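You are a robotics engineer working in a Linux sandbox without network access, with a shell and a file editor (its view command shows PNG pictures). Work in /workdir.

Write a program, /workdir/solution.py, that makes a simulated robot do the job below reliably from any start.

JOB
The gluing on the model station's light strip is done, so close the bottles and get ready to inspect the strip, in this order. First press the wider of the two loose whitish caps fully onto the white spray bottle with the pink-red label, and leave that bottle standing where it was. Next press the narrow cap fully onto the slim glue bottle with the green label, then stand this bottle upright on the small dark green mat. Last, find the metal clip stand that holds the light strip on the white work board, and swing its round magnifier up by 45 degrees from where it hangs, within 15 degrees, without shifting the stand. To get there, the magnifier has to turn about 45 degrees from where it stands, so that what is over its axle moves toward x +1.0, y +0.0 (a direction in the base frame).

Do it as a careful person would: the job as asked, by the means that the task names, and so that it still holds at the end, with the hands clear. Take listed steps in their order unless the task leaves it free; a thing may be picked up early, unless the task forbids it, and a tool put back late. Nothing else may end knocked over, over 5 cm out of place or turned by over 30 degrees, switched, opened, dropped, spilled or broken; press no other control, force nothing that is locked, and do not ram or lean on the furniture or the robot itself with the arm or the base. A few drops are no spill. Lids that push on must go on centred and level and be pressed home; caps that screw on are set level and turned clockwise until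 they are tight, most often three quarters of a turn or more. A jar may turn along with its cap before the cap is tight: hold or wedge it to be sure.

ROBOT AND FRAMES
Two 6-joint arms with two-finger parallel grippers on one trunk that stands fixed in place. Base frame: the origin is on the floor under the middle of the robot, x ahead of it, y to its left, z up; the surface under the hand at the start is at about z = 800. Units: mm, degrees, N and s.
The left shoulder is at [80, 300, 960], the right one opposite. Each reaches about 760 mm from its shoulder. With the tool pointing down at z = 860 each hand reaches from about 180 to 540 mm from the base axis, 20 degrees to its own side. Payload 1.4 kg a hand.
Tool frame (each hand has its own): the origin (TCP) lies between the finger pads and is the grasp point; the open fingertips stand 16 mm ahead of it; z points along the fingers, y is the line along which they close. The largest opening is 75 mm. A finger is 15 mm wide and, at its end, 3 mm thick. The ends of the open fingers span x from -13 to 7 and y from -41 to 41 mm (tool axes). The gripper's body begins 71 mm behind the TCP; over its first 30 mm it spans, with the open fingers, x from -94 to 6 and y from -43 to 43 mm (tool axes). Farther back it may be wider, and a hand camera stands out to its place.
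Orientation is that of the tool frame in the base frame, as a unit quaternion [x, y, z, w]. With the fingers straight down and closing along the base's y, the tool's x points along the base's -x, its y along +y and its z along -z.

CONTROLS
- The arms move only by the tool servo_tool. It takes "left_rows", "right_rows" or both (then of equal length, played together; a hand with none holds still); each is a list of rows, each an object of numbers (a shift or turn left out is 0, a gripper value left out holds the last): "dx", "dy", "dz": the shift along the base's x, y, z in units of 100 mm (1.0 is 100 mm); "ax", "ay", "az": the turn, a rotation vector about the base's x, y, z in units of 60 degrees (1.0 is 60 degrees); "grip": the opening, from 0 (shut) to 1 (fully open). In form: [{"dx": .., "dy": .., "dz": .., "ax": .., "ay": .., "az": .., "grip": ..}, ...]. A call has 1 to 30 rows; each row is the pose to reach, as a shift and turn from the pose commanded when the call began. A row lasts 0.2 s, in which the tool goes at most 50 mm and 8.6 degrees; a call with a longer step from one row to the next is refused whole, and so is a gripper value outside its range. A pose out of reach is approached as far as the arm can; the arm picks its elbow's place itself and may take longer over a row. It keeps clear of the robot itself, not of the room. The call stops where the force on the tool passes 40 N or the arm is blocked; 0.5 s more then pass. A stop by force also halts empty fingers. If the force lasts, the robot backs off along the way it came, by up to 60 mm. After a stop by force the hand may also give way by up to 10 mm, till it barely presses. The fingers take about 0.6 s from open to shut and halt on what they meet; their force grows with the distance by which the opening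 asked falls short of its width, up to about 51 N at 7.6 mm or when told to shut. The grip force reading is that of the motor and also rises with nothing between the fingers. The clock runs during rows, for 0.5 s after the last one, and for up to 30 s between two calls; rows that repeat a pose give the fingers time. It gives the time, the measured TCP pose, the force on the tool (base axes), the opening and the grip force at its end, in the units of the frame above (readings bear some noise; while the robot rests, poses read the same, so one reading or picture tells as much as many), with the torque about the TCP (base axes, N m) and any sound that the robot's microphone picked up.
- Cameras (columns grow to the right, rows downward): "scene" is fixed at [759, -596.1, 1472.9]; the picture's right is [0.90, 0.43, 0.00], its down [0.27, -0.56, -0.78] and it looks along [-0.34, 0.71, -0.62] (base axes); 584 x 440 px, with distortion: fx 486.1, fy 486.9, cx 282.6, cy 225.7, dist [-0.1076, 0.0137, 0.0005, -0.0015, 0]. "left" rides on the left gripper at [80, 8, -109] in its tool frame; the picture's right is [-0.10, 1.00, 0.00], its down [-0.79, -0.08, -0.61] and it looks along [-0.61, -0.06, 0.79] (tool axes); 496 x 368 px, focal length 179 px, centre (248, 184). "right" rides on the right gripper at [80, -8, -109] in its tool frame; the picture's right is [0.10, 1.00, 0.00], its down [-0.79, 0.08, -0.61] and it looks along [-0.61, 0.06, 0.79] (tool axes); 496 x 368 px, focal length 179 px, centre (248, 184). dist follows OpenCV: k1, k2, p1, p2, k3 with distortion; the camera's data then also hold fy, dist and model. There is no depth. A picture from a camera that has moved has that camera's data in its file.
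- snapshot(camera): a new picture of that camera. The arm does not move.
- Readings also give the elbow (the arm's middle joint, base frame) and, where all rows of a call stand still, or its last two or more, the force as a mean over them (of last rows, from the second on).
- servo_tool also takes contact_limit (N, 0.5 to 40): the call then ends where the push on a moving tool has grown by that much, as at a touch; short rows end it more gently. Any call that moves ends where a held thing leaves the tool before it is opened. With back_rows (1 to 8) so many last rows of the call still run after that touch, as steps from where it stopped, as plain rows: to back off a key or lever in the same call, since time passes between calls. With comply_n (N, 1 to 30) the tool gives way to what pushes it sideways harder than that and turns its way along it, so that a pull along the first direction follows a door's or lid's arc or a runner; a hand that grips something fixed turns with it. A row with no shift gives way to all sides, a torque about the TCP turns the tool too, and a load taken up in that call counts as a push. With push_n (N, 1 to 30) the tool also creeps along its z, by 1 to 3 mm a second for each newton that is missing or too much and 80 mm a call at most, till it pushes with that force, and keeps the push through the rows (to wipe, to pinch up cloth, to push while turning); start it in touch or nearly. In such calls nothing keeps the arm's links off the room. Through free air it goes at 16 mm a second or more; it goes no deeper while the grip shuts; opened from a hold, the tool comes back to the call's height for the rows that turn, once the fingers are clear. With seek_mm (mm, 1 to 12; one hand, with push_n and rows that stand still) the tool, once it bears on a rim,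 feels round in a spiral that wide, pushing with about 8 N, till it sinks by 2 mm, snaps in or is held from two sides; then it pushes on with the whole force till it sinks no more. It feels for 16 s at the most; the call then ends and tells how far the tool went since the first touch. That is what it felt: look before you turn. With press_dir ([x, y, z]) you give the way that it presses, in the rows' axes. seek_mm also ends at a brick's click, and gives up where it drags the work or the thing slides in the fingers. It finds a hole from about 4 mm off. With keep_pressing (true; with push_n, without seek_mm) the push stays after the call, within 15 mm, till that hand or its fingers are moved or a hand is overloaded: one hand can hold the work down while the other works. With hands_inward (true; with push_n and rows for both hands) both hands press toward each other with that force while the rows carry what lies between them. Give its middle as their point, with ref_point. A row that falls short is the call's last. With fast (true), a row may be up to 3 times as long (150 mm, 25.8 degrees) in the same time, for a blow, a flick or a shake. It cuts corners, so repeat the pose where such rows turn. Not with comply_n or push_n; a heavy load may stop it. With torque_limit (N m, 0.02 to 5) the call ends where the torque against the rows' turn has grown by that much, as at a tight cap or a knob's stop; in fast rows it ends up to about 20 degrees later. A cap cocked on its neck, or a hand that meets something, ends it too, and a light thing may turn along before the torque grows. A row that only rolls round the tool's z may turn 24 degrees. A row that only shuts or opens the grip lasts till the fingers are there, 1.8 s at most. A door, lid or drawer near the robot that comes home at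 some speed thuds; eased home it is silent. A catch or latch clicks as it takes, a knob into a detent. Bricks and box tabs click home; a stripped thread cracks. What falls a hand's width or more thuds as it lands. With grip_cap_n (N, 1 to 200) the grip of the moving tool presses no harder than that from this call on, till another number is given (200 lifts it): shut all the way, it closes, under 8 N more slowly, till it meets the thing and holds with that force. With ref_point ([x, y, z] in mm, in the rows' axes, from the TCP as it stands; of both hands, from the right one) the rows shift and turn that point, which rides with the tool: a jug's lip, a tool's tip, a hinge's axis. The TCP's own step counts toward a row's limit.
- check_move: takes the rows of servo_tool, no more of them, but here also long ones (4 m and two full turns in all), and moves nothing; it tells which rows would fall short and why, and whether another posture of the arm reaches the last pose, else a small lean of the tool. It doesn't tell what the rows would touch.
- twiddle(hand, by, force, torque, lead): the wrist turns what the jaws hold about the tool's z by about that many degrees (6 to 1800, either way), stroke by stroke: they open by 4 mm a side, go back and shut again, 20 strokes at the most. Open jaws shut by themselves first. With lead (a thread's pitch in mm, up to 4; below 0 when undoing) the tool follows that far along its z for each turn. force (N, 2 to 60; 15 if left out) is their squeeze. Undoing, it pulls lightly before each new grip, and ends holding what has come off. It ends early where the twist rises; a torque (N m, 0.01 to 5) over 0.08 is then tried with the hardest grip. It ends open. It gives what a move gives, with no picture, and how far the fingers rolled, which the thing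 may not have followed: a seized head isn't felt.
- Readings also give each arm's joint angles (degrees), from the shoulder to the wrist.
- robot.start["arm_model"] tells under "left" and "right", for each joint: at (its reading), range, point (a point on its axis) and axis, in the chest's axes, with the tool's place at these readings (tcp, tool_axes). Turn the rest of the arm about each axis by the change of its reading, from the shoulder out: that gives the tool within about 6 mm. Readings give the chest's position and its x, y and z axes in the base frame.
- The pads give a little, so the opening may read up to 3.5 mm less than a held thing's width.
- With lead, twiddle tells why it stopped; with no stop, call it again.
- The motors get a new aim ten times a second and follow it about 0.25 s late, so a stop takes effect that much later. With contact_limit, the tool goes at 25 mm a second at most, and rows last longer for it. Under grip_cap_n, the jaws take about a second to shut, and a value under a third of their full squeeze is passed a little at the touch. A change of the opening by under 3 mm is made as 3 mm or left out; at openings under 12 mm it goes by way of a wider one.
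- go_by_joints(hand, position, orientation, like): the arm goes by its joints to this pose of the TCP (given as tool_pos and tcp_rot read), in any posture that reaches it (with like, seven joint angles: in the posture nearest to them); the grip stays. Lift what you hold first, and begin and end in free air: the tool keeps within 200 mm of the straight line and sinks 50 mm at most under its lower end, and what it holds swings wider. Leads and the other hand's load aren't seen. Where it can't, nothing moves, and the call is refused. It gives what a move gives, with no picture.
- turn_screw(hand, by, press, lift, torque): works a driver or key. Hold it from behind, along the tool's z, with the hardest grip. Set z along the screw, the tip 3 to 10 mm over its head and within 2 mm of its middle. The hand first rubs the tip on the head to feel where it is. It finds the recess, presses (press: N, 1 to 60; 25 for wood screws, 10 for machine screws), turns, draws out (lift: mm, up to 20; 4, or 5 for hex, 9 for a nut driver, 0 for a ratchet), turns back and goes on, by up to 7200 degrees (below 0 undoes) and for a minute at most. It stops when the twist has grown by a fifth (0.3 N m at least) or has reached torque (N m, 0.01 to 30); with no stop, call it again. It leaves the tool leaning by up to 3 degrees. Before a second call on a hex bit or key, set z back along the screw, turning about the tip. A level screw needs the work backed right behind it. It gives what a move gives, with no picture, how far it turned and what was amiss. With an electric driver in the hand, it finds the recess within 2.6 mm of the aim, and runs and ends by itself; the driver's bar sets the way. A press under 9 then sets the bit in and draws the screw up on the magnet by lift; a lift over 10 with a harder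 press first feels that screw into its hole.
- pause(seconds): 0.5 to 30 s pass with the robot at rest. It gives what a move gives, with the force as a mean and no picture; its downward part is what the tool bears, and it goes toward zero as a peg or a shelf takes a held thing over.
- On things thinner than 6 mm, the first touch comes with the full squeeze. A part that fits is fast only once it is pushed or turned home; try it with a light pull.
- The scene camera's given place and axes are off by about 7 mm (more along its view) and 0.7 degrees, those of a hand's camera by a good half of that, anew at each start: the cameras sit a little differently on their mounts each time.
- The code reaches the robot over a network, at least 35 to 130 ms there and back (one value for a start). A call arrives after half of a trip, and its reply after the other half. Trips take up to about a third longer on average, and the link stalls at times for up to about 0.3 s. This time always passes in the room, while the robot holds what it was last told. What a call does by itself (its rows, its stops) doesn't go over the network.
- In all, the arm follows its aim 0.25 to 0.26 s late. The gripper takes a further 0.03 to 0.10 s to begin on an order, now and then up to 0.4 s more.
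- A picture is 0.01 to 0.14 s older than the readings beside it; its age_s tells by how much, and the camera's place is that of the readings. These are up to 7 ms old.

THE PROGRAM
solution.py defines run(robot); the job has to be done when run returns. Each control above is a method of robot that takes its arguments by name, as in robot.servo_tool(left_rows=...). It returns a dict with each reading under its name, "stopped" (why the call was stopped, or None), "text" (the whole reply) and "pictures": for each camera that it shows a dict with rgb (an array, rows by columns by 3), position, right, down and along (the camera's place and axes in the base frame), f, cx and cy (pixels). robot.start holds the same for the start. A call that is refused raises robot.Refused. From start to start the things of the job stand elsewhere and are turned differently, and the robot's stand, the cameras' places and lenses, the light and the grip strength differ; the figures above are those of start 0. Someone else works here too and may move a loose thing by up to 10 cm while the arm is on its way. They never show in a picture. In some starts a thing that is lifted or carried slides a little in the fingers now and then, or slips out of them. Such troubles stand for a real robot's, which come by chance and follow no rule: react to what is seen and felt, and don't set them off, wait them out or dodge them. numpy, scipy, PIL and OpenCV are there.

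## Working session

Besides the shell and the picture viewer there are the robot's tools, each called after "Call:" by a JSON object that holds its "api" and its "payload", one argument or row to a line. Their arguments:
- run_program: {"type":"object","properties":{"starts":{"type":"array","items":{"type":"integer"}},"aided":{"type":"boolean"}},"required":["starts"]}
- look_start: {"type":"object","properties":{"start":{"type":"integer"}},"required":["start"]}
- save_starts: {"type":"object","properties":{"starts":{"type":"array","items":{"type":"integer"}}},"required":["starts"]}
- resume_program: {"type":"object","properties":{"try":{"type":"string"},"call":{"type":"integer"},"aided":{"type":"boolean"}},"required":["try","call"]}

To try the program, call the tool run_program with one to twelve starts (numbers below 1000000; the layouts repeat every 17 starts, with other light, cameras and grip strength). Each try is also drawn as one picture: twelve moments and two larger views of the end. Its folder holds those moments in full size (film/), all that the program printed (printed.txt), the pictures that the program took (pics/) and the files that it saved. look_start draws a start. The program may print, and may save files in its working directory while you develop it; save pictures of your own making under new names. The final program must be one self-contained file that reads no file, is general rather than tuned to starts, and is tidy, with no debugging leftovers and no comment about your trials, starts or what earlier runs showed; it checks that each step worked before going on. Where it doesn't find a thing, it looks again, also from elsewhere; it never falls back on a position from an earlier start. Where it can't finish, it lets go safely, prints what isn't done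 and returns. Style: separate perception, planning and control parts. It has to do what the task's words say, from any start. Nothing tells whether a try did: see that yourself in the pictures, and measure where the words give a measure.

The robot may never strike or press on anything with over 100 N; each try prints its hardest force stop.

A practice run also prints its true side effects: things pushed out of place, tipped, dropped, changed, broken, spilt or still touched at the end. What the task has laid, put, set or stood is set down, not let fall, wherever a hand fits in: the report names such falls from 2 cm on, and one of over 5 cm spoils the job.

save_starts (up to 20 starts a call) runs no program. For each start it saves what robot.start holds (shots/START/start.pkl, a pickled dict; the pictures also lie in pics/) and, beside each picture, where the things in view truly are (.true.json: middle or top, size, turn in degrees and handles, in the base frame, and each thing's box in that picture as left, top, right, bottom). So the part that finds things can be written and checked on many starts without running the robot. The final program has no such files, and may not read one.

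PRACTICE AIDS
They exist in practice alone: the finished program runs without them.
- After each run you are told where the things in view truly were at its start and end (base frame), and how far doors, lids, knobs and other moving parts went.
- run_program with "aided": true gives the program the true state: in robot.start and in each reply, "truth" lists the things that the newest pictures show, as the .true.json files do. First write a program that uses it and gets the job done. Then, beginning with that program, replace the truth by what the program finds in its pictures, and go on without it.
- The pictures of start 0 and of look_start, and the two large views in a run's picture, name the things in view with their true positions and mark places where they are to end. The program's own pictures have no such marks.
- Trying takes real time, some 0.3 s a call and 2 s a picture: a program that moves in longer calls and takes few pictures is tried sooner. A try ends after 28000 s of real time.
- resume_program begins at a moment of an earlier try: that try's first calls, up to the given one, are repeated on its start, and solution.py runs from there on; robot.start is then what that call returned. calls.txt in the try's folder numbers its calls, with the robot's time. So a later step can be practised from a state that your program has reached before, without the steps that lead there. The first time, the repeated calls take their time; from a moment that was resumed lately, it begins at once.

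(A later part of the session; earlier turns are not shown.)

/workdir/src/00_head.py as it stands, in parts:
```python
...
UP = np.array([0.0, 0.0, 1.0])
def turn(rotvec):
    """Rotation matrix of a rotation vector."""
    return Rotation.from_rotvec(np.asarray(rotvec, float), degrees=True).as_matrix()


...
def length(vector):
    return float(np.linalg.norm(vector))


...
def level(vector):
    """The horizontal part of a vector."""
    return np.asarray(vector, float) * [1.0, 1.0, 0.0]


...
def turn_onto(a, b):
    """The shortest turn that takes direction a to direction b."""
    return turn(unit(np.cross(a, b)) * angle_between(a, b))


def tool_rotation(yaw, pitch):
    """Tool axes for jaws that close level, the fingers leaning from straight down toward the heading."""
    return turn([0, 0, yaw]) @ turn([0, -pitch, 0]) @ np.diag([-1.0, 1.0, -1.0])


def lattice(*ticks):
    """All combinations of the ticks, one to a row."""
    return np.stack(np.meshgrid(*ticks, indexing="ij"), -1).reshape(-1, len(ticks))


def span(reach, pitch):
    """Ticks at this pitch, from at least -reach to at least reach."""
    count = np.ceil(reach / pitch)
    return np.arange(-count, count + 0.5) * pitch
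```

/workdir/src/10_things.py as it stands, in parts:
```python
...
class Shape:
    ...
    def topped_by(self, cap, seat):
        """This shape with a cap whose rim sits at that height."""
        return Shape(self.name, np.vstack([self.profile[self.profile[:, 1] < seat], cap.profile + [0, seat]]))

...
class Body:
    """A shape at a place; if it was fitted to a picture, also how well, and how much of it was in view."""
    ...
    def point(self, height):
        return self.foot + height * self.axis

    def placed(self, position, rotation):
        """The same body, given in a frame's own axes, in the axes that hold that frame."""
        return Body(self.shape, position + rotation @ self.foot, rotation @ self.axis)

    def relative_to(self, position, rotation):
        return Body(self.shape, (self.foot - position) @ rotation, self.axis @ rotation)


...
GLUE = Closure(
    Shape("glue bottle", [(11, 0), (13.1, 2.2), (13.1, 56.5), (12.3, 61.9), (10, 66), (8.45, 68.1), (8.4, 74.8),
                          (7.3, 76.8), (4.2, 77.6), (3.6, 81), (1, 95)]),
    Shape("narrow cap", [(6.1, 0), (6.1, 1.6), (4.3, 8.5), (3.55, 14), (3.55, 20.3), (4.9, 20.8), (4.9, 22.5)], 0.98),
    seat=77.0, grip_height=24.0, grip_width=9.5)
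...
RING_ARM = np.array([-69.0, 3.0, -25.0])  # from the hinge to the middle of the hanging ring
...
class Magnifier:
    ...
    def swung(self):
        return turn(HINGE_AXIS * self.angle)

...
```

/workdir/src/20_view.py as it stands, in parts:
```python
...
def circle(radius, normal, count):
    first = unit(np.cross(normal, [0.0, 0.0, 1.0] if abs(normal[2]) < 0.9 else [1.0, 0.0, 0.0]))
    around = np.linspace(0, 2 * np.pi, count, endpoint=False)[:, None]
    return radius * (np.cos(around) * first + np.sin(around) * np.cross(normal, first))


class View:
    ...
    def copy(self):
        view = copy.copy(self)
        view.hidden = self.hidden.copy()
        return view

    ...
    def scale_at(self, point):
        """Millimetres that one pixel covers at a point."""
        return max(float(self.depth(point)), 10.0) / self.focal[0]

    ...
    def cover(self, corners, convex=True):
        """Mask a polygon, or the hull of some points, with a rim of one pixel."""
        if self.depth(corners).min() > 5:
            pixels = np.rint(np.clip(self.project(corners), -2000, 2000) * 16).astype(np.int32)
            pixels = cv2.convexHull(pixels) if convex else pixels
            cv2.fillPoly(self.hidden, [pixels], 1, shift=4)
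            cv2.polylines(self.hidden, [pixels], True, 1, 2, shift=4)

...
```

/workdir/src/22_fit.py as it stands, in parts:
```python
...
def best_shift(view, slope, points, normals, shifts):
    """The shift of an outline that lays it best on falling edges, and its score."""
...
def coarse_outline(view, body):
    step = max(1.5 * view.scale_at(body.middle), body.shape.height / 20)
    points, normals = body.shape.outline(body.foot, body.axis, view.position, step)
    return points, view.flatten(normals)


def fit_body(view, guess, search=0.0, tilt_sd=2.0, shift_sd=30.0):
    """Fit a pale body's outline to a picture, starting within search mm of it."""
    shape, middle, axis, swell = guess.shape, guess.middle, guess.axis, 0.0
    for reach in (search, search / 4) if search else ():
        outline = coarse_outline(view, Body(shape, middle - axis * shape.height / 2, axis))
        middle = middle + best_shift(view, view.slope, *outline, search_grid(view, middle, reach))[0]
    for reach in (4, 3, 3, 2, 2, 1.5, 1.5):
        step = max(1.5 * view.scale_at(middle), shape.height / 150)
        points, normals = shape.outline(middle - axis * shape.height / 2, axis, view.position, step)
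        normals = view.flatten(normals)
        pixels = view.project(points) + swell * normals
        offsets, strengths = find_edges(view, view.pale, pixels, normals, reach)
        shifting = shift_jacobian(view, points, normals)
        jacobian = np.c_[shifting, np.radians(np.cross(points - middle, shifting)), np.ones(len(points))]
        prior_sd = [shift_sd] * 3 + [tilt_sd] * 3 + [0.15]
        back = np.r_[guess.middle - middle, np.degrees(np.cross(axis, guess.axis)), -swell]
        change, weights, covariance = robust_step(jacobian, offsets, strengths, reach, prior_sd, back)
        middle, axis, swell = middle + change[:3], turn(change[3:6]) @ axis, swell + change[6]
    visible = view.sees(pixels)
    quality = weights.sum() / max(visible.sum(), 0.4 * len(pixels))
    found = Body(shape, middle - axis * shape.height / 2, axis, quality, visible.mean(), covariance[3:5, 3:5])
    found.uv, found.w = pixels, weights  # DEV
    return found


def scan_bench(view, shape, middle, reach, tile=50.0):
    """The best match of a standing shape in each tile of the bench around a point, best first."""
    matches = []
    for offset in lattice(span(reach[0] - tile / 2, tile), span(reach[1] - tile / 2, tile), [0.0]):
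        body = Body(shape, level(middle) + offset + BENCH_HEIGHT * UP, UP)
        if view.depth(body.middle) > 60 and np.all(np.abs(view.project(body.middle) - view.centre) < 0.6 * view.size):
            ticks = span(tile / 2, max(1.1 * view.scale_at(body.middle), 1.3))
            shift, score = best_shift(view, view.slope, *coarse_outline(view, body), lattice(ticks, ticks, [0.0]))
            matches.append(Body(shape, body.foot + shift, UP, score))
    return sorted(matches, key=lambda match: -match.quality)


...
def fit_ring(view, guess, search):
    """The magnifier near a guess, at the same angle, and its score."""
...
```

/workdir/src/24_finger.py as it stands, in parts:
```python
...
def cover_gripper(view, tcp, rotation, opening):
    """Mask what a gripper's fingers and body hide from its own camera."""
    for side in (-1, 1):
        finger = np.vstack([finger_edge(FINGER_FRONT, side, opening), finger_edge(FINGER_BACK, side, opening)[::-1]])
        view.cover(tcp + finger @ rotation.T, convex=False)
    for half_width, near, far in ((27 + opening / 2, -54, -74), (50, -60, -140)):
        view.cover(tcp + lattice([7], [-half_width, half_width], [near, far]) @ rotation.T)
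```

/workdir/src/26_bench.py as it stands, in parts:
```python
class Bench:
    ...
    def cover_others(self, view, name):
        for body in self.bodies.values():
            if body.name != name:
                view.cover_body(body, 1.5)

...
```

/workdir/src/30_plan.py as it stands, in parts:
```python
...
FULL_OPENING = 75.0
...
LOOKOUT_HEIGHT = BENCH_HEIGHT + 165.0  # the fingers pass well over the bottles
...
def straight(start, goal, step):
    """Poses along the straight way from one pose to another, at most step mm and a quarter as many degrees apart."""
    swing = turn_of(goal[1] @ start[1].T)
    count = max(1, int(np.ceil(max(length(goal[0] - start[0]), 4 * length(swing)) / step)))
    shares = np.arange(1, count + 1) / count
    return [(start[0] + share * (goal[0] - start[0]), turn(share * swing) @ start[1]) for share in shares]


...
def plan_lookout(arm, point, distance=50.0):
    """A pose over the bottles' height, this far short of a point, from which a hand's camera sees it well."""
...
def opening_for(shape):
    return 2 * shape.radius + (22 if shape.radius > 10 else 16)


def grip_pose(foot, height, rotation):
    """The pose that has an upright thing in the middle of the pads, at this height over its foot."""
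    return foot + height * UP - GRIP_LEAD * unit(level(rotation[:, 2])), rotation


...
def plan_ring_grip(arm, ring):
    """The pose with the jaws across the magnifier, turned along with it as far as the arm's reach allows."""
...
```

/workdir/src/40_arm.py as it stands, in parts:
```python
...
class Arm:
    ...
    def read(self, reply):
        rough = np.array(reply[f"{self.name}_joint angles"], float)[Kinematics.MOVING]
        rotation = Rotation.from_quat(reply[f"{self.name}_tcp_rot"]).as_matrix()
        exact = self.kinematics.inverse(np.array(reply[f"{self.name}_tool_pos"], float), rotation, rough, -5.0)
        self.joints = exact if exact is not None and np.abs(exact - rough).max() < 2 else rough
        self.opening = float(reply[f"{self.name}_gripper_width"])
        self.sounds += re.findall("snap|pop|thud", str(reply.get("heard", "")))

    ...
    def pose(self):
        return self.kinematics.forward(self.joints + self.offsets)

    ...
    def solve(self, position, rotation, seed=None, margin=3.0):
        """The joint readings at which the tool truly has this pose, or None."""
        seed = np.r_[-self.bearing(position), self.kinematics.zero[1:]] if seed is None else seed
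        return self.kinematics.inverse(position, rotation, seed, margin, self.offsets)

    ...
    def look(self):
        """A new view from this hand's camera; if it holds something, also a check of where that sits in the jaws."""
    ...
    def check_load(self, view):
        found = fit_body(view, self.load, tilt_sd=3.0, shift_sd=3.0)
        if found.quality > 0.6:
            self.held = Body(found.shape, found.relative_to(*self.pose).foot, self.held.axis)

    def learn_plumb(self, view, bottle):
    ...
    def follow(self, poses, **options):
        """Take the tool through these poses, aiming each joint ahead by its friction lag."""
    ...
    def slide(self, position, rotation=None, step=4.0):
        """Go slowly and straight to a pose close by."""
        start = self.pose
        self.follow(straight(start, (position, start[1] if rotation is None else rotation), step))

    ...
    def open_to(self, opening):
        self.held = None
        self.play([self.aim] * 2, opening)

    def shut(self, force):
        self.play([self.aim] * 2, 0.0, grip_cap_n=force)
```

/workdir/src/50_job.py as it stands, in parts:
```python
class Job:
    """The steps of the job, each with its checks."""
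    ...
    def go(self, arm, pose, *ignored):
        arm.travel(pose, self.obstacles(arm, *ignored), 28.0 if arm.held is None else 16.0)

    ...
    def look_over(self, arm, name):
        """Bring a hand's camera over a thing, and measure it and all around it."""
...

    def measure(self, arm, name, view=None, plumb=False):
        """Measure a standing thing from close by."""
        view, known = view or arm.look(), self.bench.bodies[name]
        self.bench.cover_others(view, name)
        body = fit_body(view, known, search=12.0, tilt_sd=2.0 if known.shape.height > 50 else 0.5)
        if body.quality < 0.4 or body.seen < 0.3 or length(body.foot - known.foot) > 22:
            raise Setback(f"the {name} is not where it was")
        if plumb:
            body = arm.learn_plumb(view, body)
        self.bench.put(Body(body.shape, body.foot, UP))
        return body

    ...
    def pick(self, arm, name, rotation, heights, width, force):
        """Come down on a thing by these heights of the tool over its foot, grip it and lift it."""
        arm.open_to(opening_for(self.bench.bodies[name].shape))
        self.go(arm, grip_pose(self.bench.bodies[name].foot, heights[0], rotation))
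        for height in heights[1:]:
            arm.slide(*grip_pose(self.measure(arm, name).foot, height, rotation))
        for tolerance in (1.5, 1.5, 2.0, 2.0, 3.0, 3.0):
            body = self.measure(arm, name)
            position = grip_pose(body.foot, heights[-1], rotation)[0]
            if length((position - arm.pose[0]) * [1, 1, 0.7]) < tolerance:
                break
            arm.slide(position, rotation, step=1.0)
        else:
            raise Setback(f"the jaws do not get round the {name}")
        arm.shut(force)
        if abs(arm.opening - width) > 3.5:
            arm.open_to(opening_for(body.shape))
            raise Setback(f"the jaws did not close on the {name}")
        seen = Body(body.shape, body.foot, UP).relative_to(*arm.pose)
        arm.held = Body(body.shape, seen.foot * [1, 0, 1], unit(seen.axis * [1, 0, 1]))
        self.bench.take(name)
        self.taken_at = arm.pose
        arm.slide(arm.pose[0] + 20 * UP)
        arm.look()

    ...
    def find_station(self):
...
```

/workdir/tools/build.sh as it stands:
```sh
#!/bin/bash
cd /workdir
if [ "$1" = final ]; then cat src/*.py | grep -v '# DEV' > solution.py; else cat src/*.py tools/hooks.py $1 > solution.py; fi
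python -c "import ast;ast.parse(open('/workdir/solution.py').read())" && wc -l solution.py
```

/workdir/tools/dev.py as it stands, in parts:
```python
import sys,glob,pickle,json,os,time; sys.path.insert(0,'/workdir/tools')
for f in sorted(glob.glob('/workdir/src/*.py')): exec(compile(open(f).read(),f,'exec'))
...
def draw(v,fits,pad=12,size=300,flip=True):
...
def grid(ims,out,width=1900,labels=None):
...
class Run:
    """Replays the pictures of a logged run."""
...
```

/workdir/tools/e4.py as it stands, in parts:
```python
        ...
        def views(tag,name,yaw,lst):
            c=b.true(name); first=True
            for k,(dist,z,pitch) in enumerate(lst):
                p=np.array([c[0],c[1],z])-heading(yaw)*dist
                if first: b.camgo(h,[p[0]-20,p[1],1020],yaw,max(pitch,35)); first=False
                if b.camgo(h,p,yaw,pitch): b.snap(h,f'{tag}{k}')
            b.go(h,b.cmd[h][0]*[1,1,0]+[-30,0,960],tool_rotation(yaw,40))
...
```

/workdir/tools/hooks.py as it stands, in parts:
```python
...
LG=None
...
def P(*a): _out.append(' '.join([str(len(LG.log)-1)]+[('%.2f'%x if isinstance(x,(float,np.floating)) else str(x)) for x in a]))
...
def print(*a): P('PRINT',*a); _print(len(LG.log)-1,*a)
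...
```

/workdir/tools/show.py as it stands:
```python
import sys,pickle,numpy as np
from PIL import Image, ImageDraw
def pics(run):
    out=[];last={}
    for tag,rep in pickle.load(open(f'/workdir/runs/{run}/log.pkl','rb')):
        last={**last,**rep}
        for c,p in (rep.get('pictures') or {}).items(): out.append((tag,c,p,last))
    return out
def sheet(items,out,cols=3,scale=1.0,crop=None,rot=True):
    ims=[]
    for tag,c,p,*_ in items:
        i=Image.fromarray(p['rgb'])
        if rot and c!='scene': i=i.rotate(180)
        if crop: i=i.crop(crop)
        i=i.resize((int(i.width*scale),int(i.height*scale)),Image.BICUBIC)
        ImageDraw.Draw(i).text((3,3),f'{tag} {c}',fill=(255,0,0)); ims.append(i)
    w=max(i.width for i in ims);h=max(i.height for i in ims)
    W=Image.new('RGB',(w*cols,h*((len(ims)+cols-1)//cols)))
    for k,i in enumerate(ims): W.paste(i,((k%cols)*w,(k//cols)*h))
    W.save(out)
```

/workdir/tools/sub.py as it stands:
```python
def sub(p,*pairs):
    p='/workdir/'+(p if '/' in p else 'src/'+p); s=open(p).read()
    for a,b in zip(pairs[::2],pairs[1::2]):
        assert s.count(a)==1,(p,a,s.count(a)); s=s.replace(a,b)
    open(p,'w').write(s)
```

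View /workdir/view/a.png

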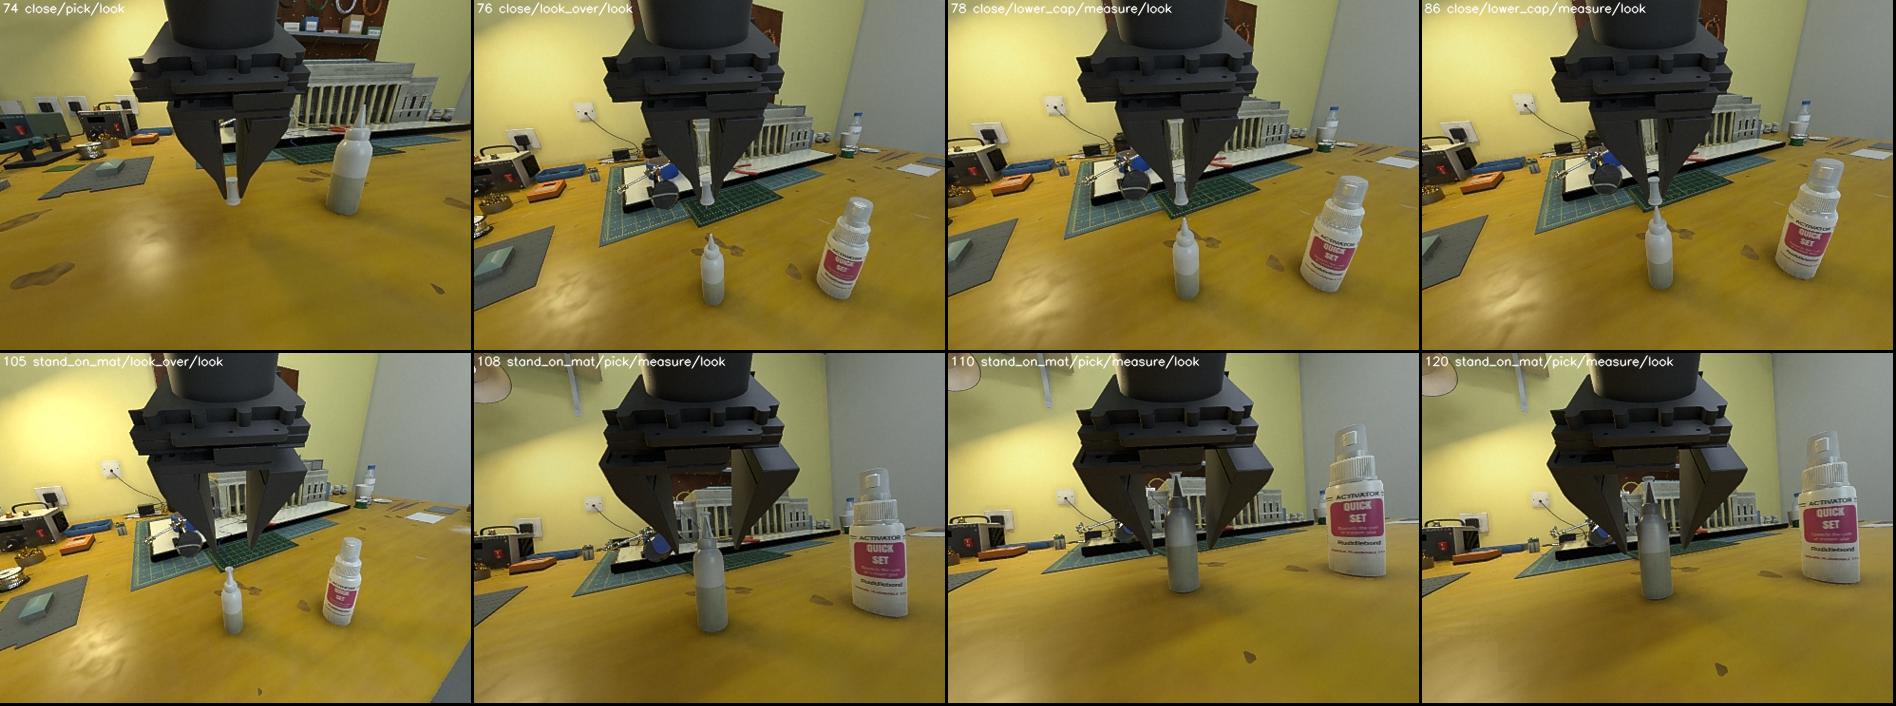

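```bash
cd /workdir; cat > /tmp/p.py <<'E'
import sys; sys.path.insert(0,'/workdir/tools')
from sub import sub
sub('22_fit.py',
'''def fit_body(view, guess, search=0.0, tilt_sd=2.0, shift_sd=30.0):''','''def fit_body(view, guess, search=0.0, tilt_sd=2.0, shift_sd=(30.0, 30.0, 30.0)):''',
'''prior_sd = [shift_sd] * 3 + [tilt_sd] * 3 + [0.15]''','''prior_sd = [*shift_sd, tilt_sd, tilt_sd, tilt_sd, 0.15]''')
sub('40_arm.py',
'''        found = fit_body(view, self.load, tilt_sd=3.0, shift_sd=3.0)
        if found.quality > 0.6:
            self.held = Body(found.shape, found.relative_to(*self.pose).foot, self.held.axis)
''','''        """Note how far the held body has slid down in the jaws."""
        load = self.load
        found = fit_body(view, load, tilt_sd=1.0, shift_sd=(0.05, 0.05, 3.0))
        if found.quality > 0.6:
            self.held.foot = self.held.foot + (found.foot - load.foot) @ load.axis * self.held.axis
''')
sub('50_job.py',
'''    def measure(self, arm, name, view=None, plumb=False):
        """Measure a standing thing from close by."""
        view, known = view or arm.look(), self.bench.bodies[name]
        self.bench.cover_others(view, name)
        body = fit_body(view, known, search=12.0, tilt_sd=2.0 if known.shape.height > 50 else 0.5)
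''','''    def measure(self, arm, name, view=None, plumb=False):
        """Measure a standing thing from close by."""
        view, known = view or arm.look(), self.bench.bodies[name]
        self.bench.cover_others(view, name)
        if view.position[2] < known.point(known.shape.height)[2] + 40:
            body = fit_base(view, known)
        else:
            body = fit_body(view, known, search=12.0, tilt_sd=2.0 if known.shape.height > 50 else 0.5)
''')
sub('22_fit.py','''def scan_bench(''','''def fit_base(view, known):
    """Fit a standing bottle by its base alone, for a camera so low that the rest stands before the room's clutter."""
    view = view.copy()
    view.cover(np.vstack([known.point(height) + circle(known.shape.radius + 15, UP, 12) for height in (45, 130)]))
    ticks = span(10, view.scale_at(known.foot))
    shift = best_shift(view, view.slope, *coarse_outline(view, known), lattice(ticks, ticks, [0.0]))[0]
    return fit_body(view, Body(known.shape, known.foot + shift, UP), tilt_sd=0.1, shift_sd=(10.0, 10.0, 0.1))


def scan_bench(''')
E
python /tmp/p.py; cat > tools/t17.py <<'E'
exec(open('/workdir/tools/dev.py').read())
r=Run('016'); ims=[]
sh=GLUE.bottle.topped_by(GLUE.cap,GLUE.seat)
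for c in [108,110,112,114,116,118,120,137,139]:
    v=r.view(c); b=fit_base(v,Body(sh,np.array([478.7,132.4,800.4]),UP)); print(c,v.position[2],b.foot,b.quality,b.seen); ims.append(draw(v,[b]))
for c in [74,76,78,80,82]:
    v=r.view(c); m=v.meta; v.hidden[:]=0; cover_gripper(v,*m['pose'],m['opening'])
    h=[x for x in r.views if x['call']==74][0]['held']; l=Body(GLUE.cap,h['foot'],h['axis']).placed(*m['pose'])
    b=fit_body(v,l,tilt_sd=1.0,shift_sd=(0.05,0.05,3.0)); print(c,b.foot-l.foot,b.quality,b.seen); ims.append(draw(v,[b]))
grid(ims,'/workdir/view/a.png')
E
python tools/t17.py
```

```text
108 888.3748041905038 [478.3  131.91 800.38] 0.7997347259618462 0.3963963963963964
110 854.5568042443045 [478.42 131.8  800.38] 0.591184654799736 0.4396551724137931
112 855.954841050482 [478.31 130.94 800.39] 0.6092657608067483 0.44298245614035087
114 857.3880975623371 [478.04 130.12 800.4 ] 0.5933197303726441 0.4375
116 857.9491499685104 [477.92 129.85 800.38] 0.60071786150331 0.4322033898305085
118 857.6363652238698 [478.37 129.77 800.41] 0.594173622585921 0.4439252336448598
120 858.0028239147932 [477.83 130.34 800.39] 0.5477259813455787 0.4322033898305085
137 888.972706395882 [479.31 132.67 800.39] 0.7931293374036684 0.3991228070175439
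139 854.5316163004929 [477.46 131.4  800.37] 0.6001404749975273 0.452991452991453
74 [ 0.01  0.01 -0.04] 0.7398816398452445 0.5606060606060606
76 [0.   0.04 0.08] 0.629397671157681 0.5454545454545454
78 [ 0.02 -0.    0.1 ] 0.7152996400812387 0.5151515151515151
80 [0.03 0.02 0.02] 0.8834094198276365 0.5454545454545454
82 [ 0.03  0.01 -0.05] 0.8701599054014785 0.5303030303030303
```

View /workdir/view/a.png

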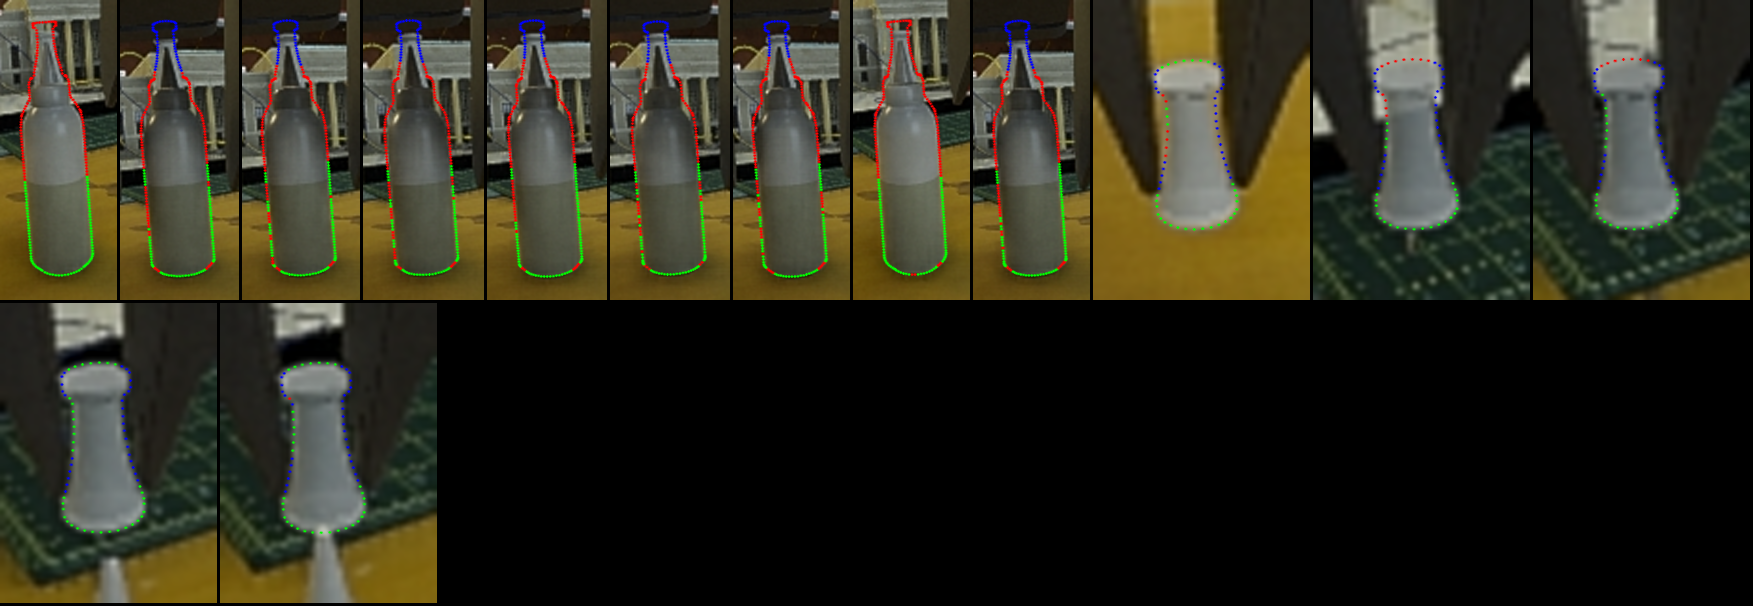

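```bash
cd /workdir; cat > /tmp/p.py <<'E'
import sys; sys.path.insert(0,'/workdir/tools')
from sub import sub
sub('50_job.py',
'''    def measure(self, arm, name, view=None, plumb=False):''','''    def measure(self, arm, name, view=None, plumb=False, by_base=False):''',
'''        if view.position[2] < known.point(known.shape.height)[2] + 40:
''','''        if by_base:
''',
'''        if body.quality < 0.4 or body.seen < 0.3 or length(body.foot - known.foot) > 22:''',
'''        if body.quality < (0.25 if by_base else 0.4) or body.seen < 0.2 or length(body.foot - known.foot) > 22:''',
'''        arm.open_to(opening_for(self.bench.bodies[name].shape))
        self.go(arm, grip_pose(self.bench.bodies[name].foot, heights[0], rotation))
        for height in heights[1:]:
            arm.slide(*grip_pose(self.measure(arm, name).foot, height, rotation))
        for tolerance in (1.5, 1.5, 2.0, 2.0, 3.0, 3.0):
            body = self.measure(arm, name)
''','''        body = self.bench.bodies[name]
        tall = body.shape.height > 50
        arm.open_to(opening_for(body.shape))
        self.go(arm, grip_pose(body.foot, heights[0], rotation))
        for height in heights[1:]:
            arm.slide(*grip_pose(self.measure(arm, name, by_base=tall).foot, height, rotation))
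        for tolerance in (1.5, 1.5, 2.0, 2.0, 3.0, 3.0):
            body = self.measure(arm, name, by_base=tall)
''')
E
python /tmp/p.py; bash tools/build.sh
```

```text
1554 solution.py
```

Call:
{"api": "run_program", "payload": {
  "starts": [0,1],
  "aided": true
}}

```text
start 0: the program ran to its end; ended at 233 s after 164 calls; force stops 0; side effects: none; picture: runs/017_start0/film.png
truly, at the start (base frame, mm): glue activator bottle middle [414.0, -14.0, 852.0], turned -167.0 degrees; instant glue bottle middle [475.0, 125.0, 847.0], turned 54.0 degrees; small craft mat middle [654.0, -22.0, 803.0], turned -90.0 degrees; magnifier middle [669.0, 135.0, 856.0], turned to -0.2 degrees (shut -5.0, open 95.0); glue cap middle [490.0, 230.0, 811.0], turned -90.0 degrees; spray cap middle [500.0, -110.0, 814.0], turned -90.0 degrees; activator spray button middle [414.0, -14.0, 915.0], slid to -0.0 (shut 0.0, open 5.0); notched model roof middle [670.0, 400.0, 810.0], turned -84.0 degrees; spare-clamp wing nut middle [739.0, 219.0, 863.0], turned to -0.0 degrees (shut -180.0, open 90.0); model entrance steps middle [630.0, 560.0, 806.0], turned -86.0 degrees; magnifier wing nut middle [725.0, 131.0, 886.0], turned to 0.0 degrees (shut -180.0, open 90.0); model wall panel middle [510.0, -650.0, 801.0], turned -90.0 degrees; stand cross bar middle [750.0, 147.0, 876.0], turned to -0.0 degrees (shut -60.0, open 60.0); helping-hands stand middle [750.0, 136.0, 851.0], turned -91.0 degrees; green circuit board middle [725.0, 502.0, 801.0], turned -98.0 degrees; pliers handle middle [744.0, -114.0, 828.0], turned to 34.0 degrees (shut 0.0, open 50.0)
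truly, at the end (base frame, mm): glue activator bottle middle [414.0, -14.0, 852.0], turned -167.0 degrees; instant glue bottle middle [660.0, -19.0, 851.0], turned 50.0 degrees; small craft mat middle [654.0, -22.0, 803.0], turned -90.0 degrees; magnifier middle [675.0, 133.0, 910.0], turned to 43.4 degrees (shut -5.0, open 95.0); model wall panel middle [510.0, -650.0, 801.0], turned -90.0 degrees; sponge middle [390.0, -730.0, 816.0]; notched model roof middle [670.0, 400.0, 810.0], turned -84.0 degrees; model entrance steps middle [630.0, 560.0, 806.0], turned -86.0 degrees; spray cap middle [414.0, -14.0, 912.0], turned -74.0 degrees
truly, parts that move: magnifier turns from -5 (shut) to 95 (open) degrees: -0.2 at the start, -0.3 to 43.4 on the way, 43.4 at the end; activator spray button slides from 0 (shut) to 5 (open) mm: -0 at the start, -0 to -0 on the way, -0 at the end; spare-clamp wing nut turns from -180 (shut) to 90 (open) degrees: -0 at the start, -0 to -0 on the way, -0 at the end; magnifier wing nut turns from -180 (shut) to 90 (open) degrees: 0 at the start, 0 to 0 on the way, 0 at the end; stand cross bar turns from -60 (shut) to 60 (open) degrees: -0 at the start, -0 to 0.3 on the way, 0.3 at the end; pliers handle turns from 0 (shut) to 50 (open) degrees: 34 at the start, 34 to 34 on the way, 34 at the end; clip wing nut turns from -180 (shut) to 90 (open) degrees: 0 at the start, 0 to 0 on the way, 0 at the end; clip arm turns from -60 (shut) to 60 (open) degrees: -0 at the start, -0.1 to -0 on the way, -0.1 at the end
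163 All done.

start 1: the program ran to its end; ended at 260 s after 180 calls; force stops 0; side effects: none; picture: runs/017_start1/film.png
truly, at the start (base frame, mm): glue activator bottle middle [381.0, -11.0, 852.0], turned -163.0 degrees; instant glue bottle middle [495.0, 239.0, 847.0], turned -89.0 degrees; small craft mat middle [604.0, -22.0, 803.0], turned -90.0 degrees; magnifier middle [619.0, 135.0, 856.0], turned to -0.2 degrees (shut -5.0, open 95.0); glue cap middle [440.0, 230.0, 811.0], turned -90.0 degrees; spray cap middle [450.0, -110.0, 814.0], turned -90.0 degrees; notched model roof middle [620.0, 400.0, 810.0], turned -84.0 degrees; activator spray button middle [381.0, -11.0, 915.0], slid to -0.0 (shut 0.0, open 5.0); magnifier wing nut middle [675.0, 131.0, 886.0], turned to 0.0 degrees (shut -180.0, open 90.0); model entrance steps middle [580.0, 560.0, 806.0], turned -86.0 degrees; stand cross bar middle [700.0, 147.0, 876.0], turned to -0.0 degrees (shut -60.0, open 60.0); helping-hands stand middle [700.0, 136.0, 851.0], turned -91.0 degrees; green circuit board middle [675.0, 502.0, 801.0], turned -98.0 degrees; pliers handle middle [694.0, -114.0, 828.0], turned to 34.0 degrees (shut 0.0, open 50.0); model wall panel middle [460.0, -650.0, 801.0], turned -90.0 degrees; clip wing nut middle [697.0, 87.0, 895.0], turned to 0.0 degrees (shut -180.0, open 90.0)
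truly, at the end (base frame, mm): glue activator bottle middle [381.0, -11.0, 852.0], turned -163.0 degrees; instant glue bottle middle [616.0, -55.0, 851.0], turned -115.0 degrees; small craft mat middle [604.0, -22.0, 803.0], turned -90.0 degrees; magnifier middle [628.0, 125.0, 908.0], turned to 41.7 degrees (shut -5.0, open 95.0); model wall panel middle [460.0, -650.0, 801.0], turned -90.0 degrees; notched model roof middle [620.0, 400.0, 810.0], turned -84.0 degrees; model entrance steps middle [580.0, 560.0, 806.0], turned -86.0 degrees; sponge middle [340.0, -730.0, 816.0]; spray cap middle [381.0, -11.0, 912.0], turned -69.0 degrees; top bench cabinet drawer middle [510.0, -600.0, 671.0], slid to 0.0 (shut 0.0, open 455.0); green circuit board middle [675.0, 502.0, 801.0], turned -98.0 degrees; spare-clamp wing nut middle [679.0, 221.0, 863.0], turned to -0.0 degrees (shut -180.0, open 90.0); wire spool middle [659.0, -629.0, 815.0], turned 60.0 degrees
truly, parts that move: magnifier turns from -5 (shut) to 95 (open) degrees: -0.2 at the start, -0.2 to 42.4 on the way, 41.7 at the end; activator spray button slides from 0 (shut) to 5 (open) mm: -0 at the start, -0 to -0 on the way, -0 at the end; magnifier wing nut turns from -180 (shut) to 90 (open) degrees: 0 at the start, 0 to 0 on the way, 0 at the end; stand cross bar turns from -60 (shut) to 60 (open) degrees: -0 at the start, -0 to -0 on the way, -0 at the end; pliers handle turns from 0 (shut) to 50 (open) degrees: 34 at the start, 34 to 34 on the way, 34 at the end; clip wing nut turns from -180 (shut) to 90 (open) degrees: 0 at the start, 0 to 0 on the way, 0 at the end; clip arm turns from -60 (shut) to 60 (open) degrees: -0 at the start, -0.1 to -0 on the way, -0.1 at the end; crocodile clip turns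 from 0 (shut) to 26 (open) degrees: -0.1 at the start, -0.1 to -0.1 on the way, -0.1 at the end
179 All done.
```

```bash
cd /workdir; for s in 0 1; do echo == $s; grep -E 'follow|swing|ring|ALIGN|GAP|LOWER|PRESS|plan |shut|cpu' runs/017_start$s/trace.txt | grep -v ' fit ' | sed -E 's/  */ /g; s/\[ /[/g' | cut -c1-150; done
```

```text
== 0
15 ring [654.1 150.6 853.2] err [-14.9 15.6 -2.8] score 0.56
15 plan capping right 30
30 shut right w 19.40 f 19.70
36 ALIGN wide cap est-true [0.2 0.4 1. ] est [-1.9 -0.7 18.5] held [9.3 0. 24.5]
38 ALIGN wide cap est-true [0.3 0.2 0. ] est [0.1 0.7 9.6] held [9.3 0. 24.5]
40 ALIGN wide cap est-true [0.9 0.3 0.6] est [-1.3 0.6 4.1] held [9.3 0. 24.5]
42 ALIGN wide cap est-true [0.1 0.2 0.3] est [1.2 -0.2 4.9] held [9.4 0. 24.6]
47 LOWER wide cap 0.00 True
52 PRESS wide cap False []
54 ALIGN wide cap est-true [0. 0.3 0.7] est [-2.2 -0.6 8.3] held [9.4 0. 24.6]
56 ALIGN wide cap est-true [0.7 0.2 0.9] est [-0.2 -0.6 7.5] held [9.4 0. 24.6]
58 ALIGN wide cap est-true [0.1 -0.3 1.1] est [3.8 -0.6 7.6] held [9.3 0. 24.5]
61 LOWER wide cap 3.00 False
63 ALIGN wide cap est-true [-0.3 0.3 1.7] est [0.6 -0.3 11.3] held [9.3 0. 24.4]
65 ALIGN wide cap est-true [-0.2 0.1 0.9] est [-2.6 -0.3 8.5] held [9.4 0. 24.5]
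70 LOWER wide cap -3.00 True
79 PRESS wide cap True ['snap']
82 GAP wide cap -4.00 0.94 ([414.0, -14.0, 912.0], 0) ([414.0, -14.0, 852.0], 0)
82 plan capping left 30
95 shut left w 10.00 f 28.70
101 ALIGN narrow cap est-true [-1.8 0.2 0.9] est [0.6 2.1 18.6] held [6.5 0. 20.3]
103 ALIGN narrow cap est-true [-2.1 -0.6 0.4] est [0.9 -0.6 9.1] held [6.6 0. 20.5]
105 ALIGN narrow cap est-true [-1.5 -0.1 0.2] est [0.7 -0.6 2.9] held [6.6 0. 20.5]
108 LOWER narrow cap 0.00 True
116 PRESS narrow cap True ['snap']
119 GAP narrow cap -0.25 0.93 ([475.0, 125.0, 888.0], 0) ([475.0, 125.0, 847.0], 0)
119 plan carry left 50
129 shut left w 25.70 f 8.70
148 ring [660.2 148.7 858.6] err [-8.8 13.7 2.6] score 0.57
149 follow miss [-0.6 0.7 0.2] w 74.60 ring -0.20 stand [750.0, 136.0, 851.0] -91.00 0
150 ring [675.6 142.2 847.7] err [6.6 7.2 -8.3] score 0.90
151 follow miss [-0.2 -0.4 0.9] w 74.60 ring -0.20 stand [750.0, 136.0, 851.0] -91.00 0
152 ring [677.2 134.4 847.5] err [8.2 -0.6 -8.5] score 0.82
153 follow miss [-1.6 -0.3 1.5] w 74.60 ring -0.20 stand [750.0, 136.0, 851.0] -91.00 0
154 ring [677.7 135.2 848.8] err [8.7 0.2 -7.2] score 0.86
155 follow miss [0.2 0.3 1.4] w 74.60 ring -0.20 stand [750.0, 136.0, 851.0] -91.00 0
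156 shut left w 59.50 f 3.50
157 follow miss [-3.1 -1.2 -5.3] w 59.70 ring 35.40 stand [752.0, 137.0, 853.0] -88.00 3
158 follow miss [-1.9 0.7 -9. ] w 59.70 ring 42.30 stand [755.0, 139.0, 852.0] -88.00 1
161 follow miss [-1. 0.6 -6.1] w 74.60 ring 43.40 stand [754.0, 139.0, 851.0] -89.00 0
163 swing (np.float64(40.0), 0.64980918210491) true 43.40
164 cpu 18.91 time 233.30
== 1
15 ring [598.2 148.9 854.2] err [-20.8 13.9 -1.8] score 0.50
15 plan capping right 30
32 shut right w 19.50 f 17.80
38 ALIGN wide cap est-true [0.2 0.4 0.4] est [1.6 -0.5 17. ] held [9.8 0. 23.7]
40 ALIGN wide cap est-true [-0.1 0.2 0.7] est [-1.5 0.2 7.3] held [9.8 0. 23.7]
42 ALIGN wide cap est-true [-0.4 -0.5 1.4] est [-1.3 -1.3 4.9] held [9.8 0. 23.7]
44 ALIGN wide cap est-true [-0.8 -0.6 1.4] est [-0.2 1.5 4. ] held [9.8 0. 23.7]
46 ALIGN wide cap est-true [-0.2 -0.4 1.1] est [-1.4 1.8 4.6] held [9.8 0. 23.7]
48 ALIGN wide cap est-true [-1.4 -0.4 2.4] est [0. 1.7 5.9] held [9.8 0. 23.7]
53 LOWER wide cap 0.00 True
71 PRESS wide cap True ['snap']
74 GAP wide cap -4.00 0.92 ([381.0, -11.0, 912.0], 0) ([381.0, -11.0, 852.0], 0)
74 plan capping left 30
93 shut left w 9.90 f 32.60
99 ALIGN narrow cap est-true [-0.6 -0.5 -0.6] est [-0.6 1.3 19.1] held [10. -0. 21.6]
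101 ALIGN narrow cap est-true [-0.2 -0.7 -1. ] est [2.2 1.4 8.7] held [10. -0. 21.6]
103 ALIGN narrow cap est-true [-0. -0.8 0.6] est [-1.2 -0. 4.3] held [10. -0. 21.6]
106 LOWER narrow cap 0.00 True
117 PRESS narrow cap True ['snap']
120 GAP narrow cap 0.25 0.64 ([495.0, 239.0, 888.0], 0) ([495.0, 239.0, 847.0], 0)
120 plan carry left 45
130 shut left w 25.50 f 14.60
149 ring [601.3 148.6 854.4] err [-17.7 13.6 -1.6] score 0.46
150 follow miss [-1.1 -0.6 0.1] w 74.70 ring -0.20 stand [700.0, 136.0, 851.0] -91.00 0
151 ring [618.3 138.8 844.1] err [-0.7 3.8 -11.9] score 0.85
152 follow miss [-0.2 1.9 1. ] w 74.70 ring -0.20 stand [700.0, 136.0, 851.0] -91.00 0
153 ring [616.1 138. 847.2] err [-2.9 3. -8.8] score 0.77
154 follow miss [-2.7 1.7 0.1] w 74.70 ring -0.20 stand [700.0, 136.0, 851.0] -91.00 0
155 ring [615.6 138. 847.5] err [-3.4 3. -8.5] score 0.82
156 follow miss [-2.4 1.4 -0.3] w 74.70 ring -0.20 stand [700.0, 136.0, 851.0] -91.00 0
157 shut left w 60.00 f 6.10
158 follow miss [-1.7 1.5 -8.8] w 60.60 ring 29.10 stand [707.0, 139.0, 853.0] -85.00 5
159 follow miss [-2.8 0.9 -9.5] w 60.60 ring 33.90 stand [708.0, 141.0, 854.0] -82.00 6
162 follow miss [-2.4 -0.6 -4.4] w 74.70 ring 34.60 stand [707.0, 138.0, 851.0] -83.00 0
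164 swing (np.float64(38.0), 0.7505011216264995) true 34.60
165 follow miss [-1. 0.7 1.2] w 74.70 ring 34.60 stand [707.0, 138.0, 851.0] -83.00 0
166 ring [614.2 132.1 892.6] err [-10.8 7.1 -6.4] score 0.90
167 follow miss [2.6 -0.5 3.4] w 74.70 ring 34.60 stand [707.0, 138.0, 851.0] -83.00 0
168 ring [613.6 130.9 894.8] err [-11.4 5.9 -4.2] score 0.82
169 follow miss [1.8 0.3 2.6] w 74.70 ring 34.60 stand [707.0, 138.0, 851.0] -83.00 0
170 ring [612.1 131.4 893.3] err [-12.9 6.4 -5.7] score 0.84
171 follow miss [1.9 -0.5 1.3] w 74.70 ring 34.60 stand [707.0, 138.0, 851.0] -83.00 0
172 shut left w 60.30 f 7.30
173 follow miss [-2.8 -1.2 -5.6] w 60.00 ring 37.80 stand [706.0, 139.0, 851.0] -81.00 0
174 follow miss [-5.5 -0.4 -5.3] w 60.00 ring 42.40 stand [704.0, 141.0, 852.0] -81.00 2
177 follow miss [-1.2 0.6 -5.6] w 75.00 ring 41.70 stand [706.0, 142.0, 851.0] -80.00 0
179 swing (np.float64(42.0), 0.6386145028429312) true 41.70
180 cpu 18.90 time 259.50
```

View /workdir/runs/017_start1/film.png

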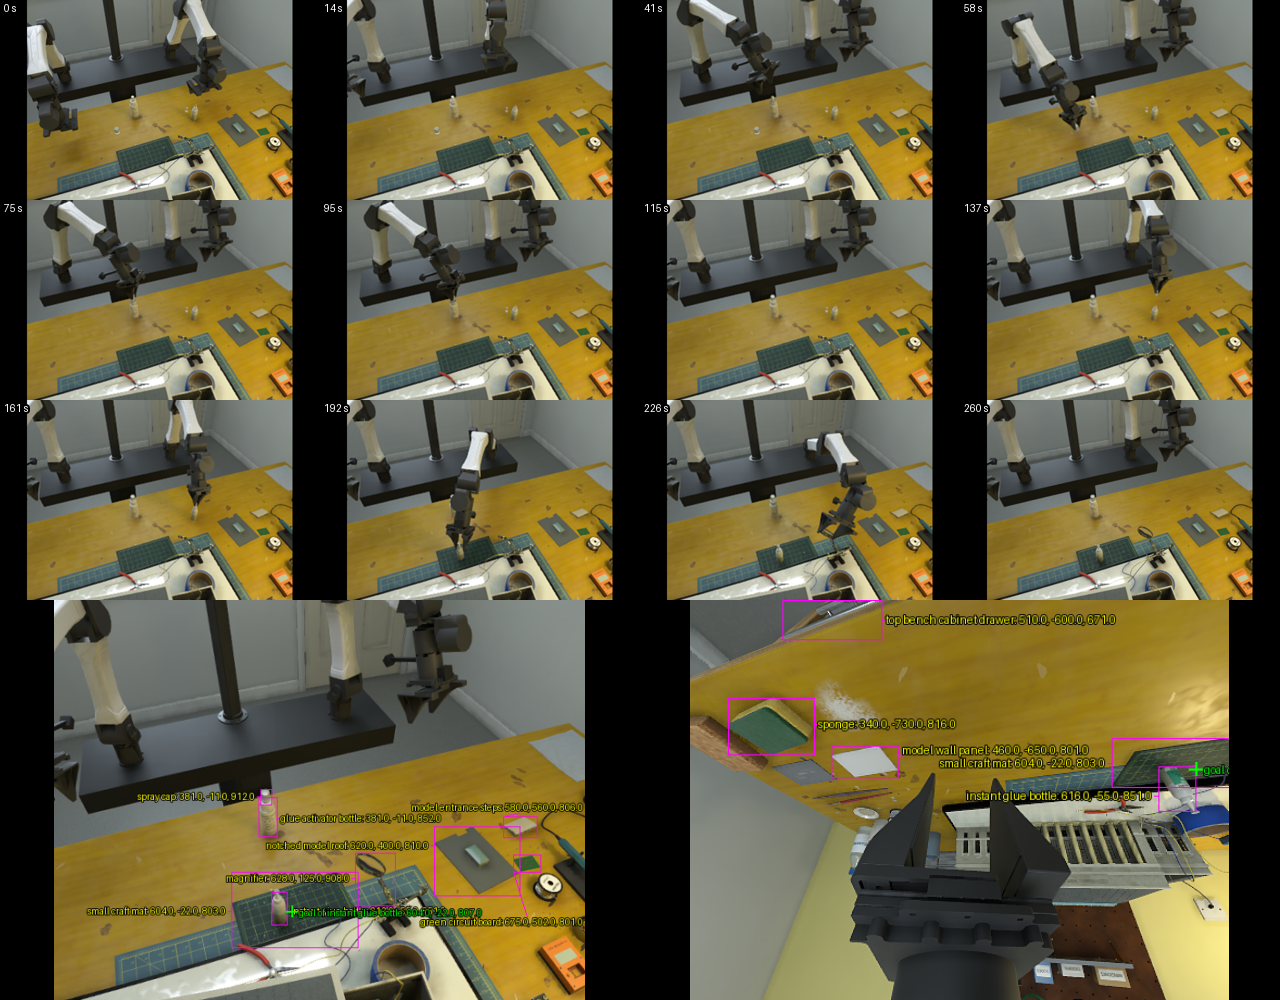

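```bash
cd /workdir; python - <<'E'
import pickle,glob
v=pickle.load(open('runs/017_start0/views.pkl','rb'))
for m in v[-3:-1]:
    for n in ['magnifier','helping-hands stand','stand cross bar','magnifier wing nut']:
        t=dict(m['T'][n]); t.pop('box',None); print(m['call'],t)
    break
E
cat > tools/e10.py <<'E'

def show(arm,tag,want=None):
    T=LG.T; s=T['helping-hands stand']; m=T['magnifier']
    P('SW',tag,'hand',arm.pose[0]-show.p0,'miss',(arm.pose[0]-want) if want is not None else '','ring',np.array(m['centre'])-show.m0,m['now'],'stand',np.array(s['centre'])-show.s0,s['yaw'],s['tilt'],'w',arm.opening)
def swing(self, arm, ring, goal):
    position, rotation = plan_ring_grip(arm, ring)
    self.go(arm, (position - 60 * rotation[:, 2], rotation))
    for back in (30, 15, 0):
        ring, score = fit_ring(arm.look(), ring, 15.0)
        position, rotation = plan_ring_grip(arm, ring)
        arm.slide(position - back * rotation[:, 2], rotation)
    arm.look()
    show.p0=arm.pose[0]; show.m0=np.array(LG.T['magnifier']['centre']); show.s0=np.array(LG.T['helping-hands stand']['centre'])
    show(arm,'pre')
    arm.shut(GRIP); show(arm,'shut')
    p0,r0=arm.pose; mid=p0-r0@[3.0,0,2.0]; ring=Magnifier(mid-RING_ARM)
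    for a in range(6,55,6):
        R=Magnifier(ring.hinge,a); rot=turn_onto(r0[:,1],R.swung@r0[:,1])@r0
        for extra in range(0,40,2):
            r=turn(-extra*rot[:,1])@rot; p=R.middle+r@[3.0,0,2.0]
            if arm.solve(p,r,margin=3.0) is not None: break
        arm.follow(straight(arm.pose,(p,r),4.0)[-1:]); show(arm,f'{a}/{extra}',p)
    arm.look(); arm.open_to(FULL_OPENING); show(arm,'open')
    arm.slide(arm.pose[0] - 60 * arm.pose[1][:, 2], step=8.0); show(arm,'back')
GRIP=1.0
def do(self):
    for arm in self.arms: arm.slide(level(arm.pose[0]) + LOOKOUT_HEIGHT * UP, tool_rotation(0, 10), step=20.0)
    self.find_station(); arm=self.arms[0]; self.look_over(arm,'glue bottle'); arm.open_to(75)
    self.go(arm, plan_lookout(arm, self.bench.magnifier.middle, 100.0))
    ring, score = fit_ring(arm.look(), self.bench.magnifier, 25.0)
    swing(self,arm,ring,45)
Job.do=do
E
bash tools/build.sh tools/e10.py
```

```text
152 {'name': 'magnifier', 'centre': [669.0, 135.0, 856.0], 'handles': [[702.0, 134.0, 871.0]], 'moves': 'turns', 'axis': [0.04, 1.0, 0.0], 'pivot': [738.0, 132.0, 881.0], 'now': -0.2, 'shut_open': [-5.0, 95.0]}
152 {'name': 'helping-hands stand', 'centre': [750.0, 136.0, 851.0], 'size': [52.0, 49.0, 54.0], 'yaw': -91.0, 'tilt': 0, 'foot_top_z': [824.0, 878.0]}
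152 {'name': 'stand cross bar', 'centre': [750.0, 147.0, 876.0], 'handles': [[745.0, 180.0, 866.0]], 'moves': 'turns', 'axis': [0.0, 0.0, 1.0], 'pivot': [740.0, 136.0, 873.0], 'now': -0.0, 'shut_open': [-60.0, 60.0]}
152 {'name': 'magnifier wing nut', 'centre': [725.0, 131.0, 886.0], 'handles': [[725.0, 130.0, 889.0]], 'moves': 'turns', 'axis': [0.25, 0.26, -0.93], 'pivot': [726.0, 132.0, 883.0], 'now': 0.0, 'shut_open': [-180.0, 90.0]}
1586 solution.py
```

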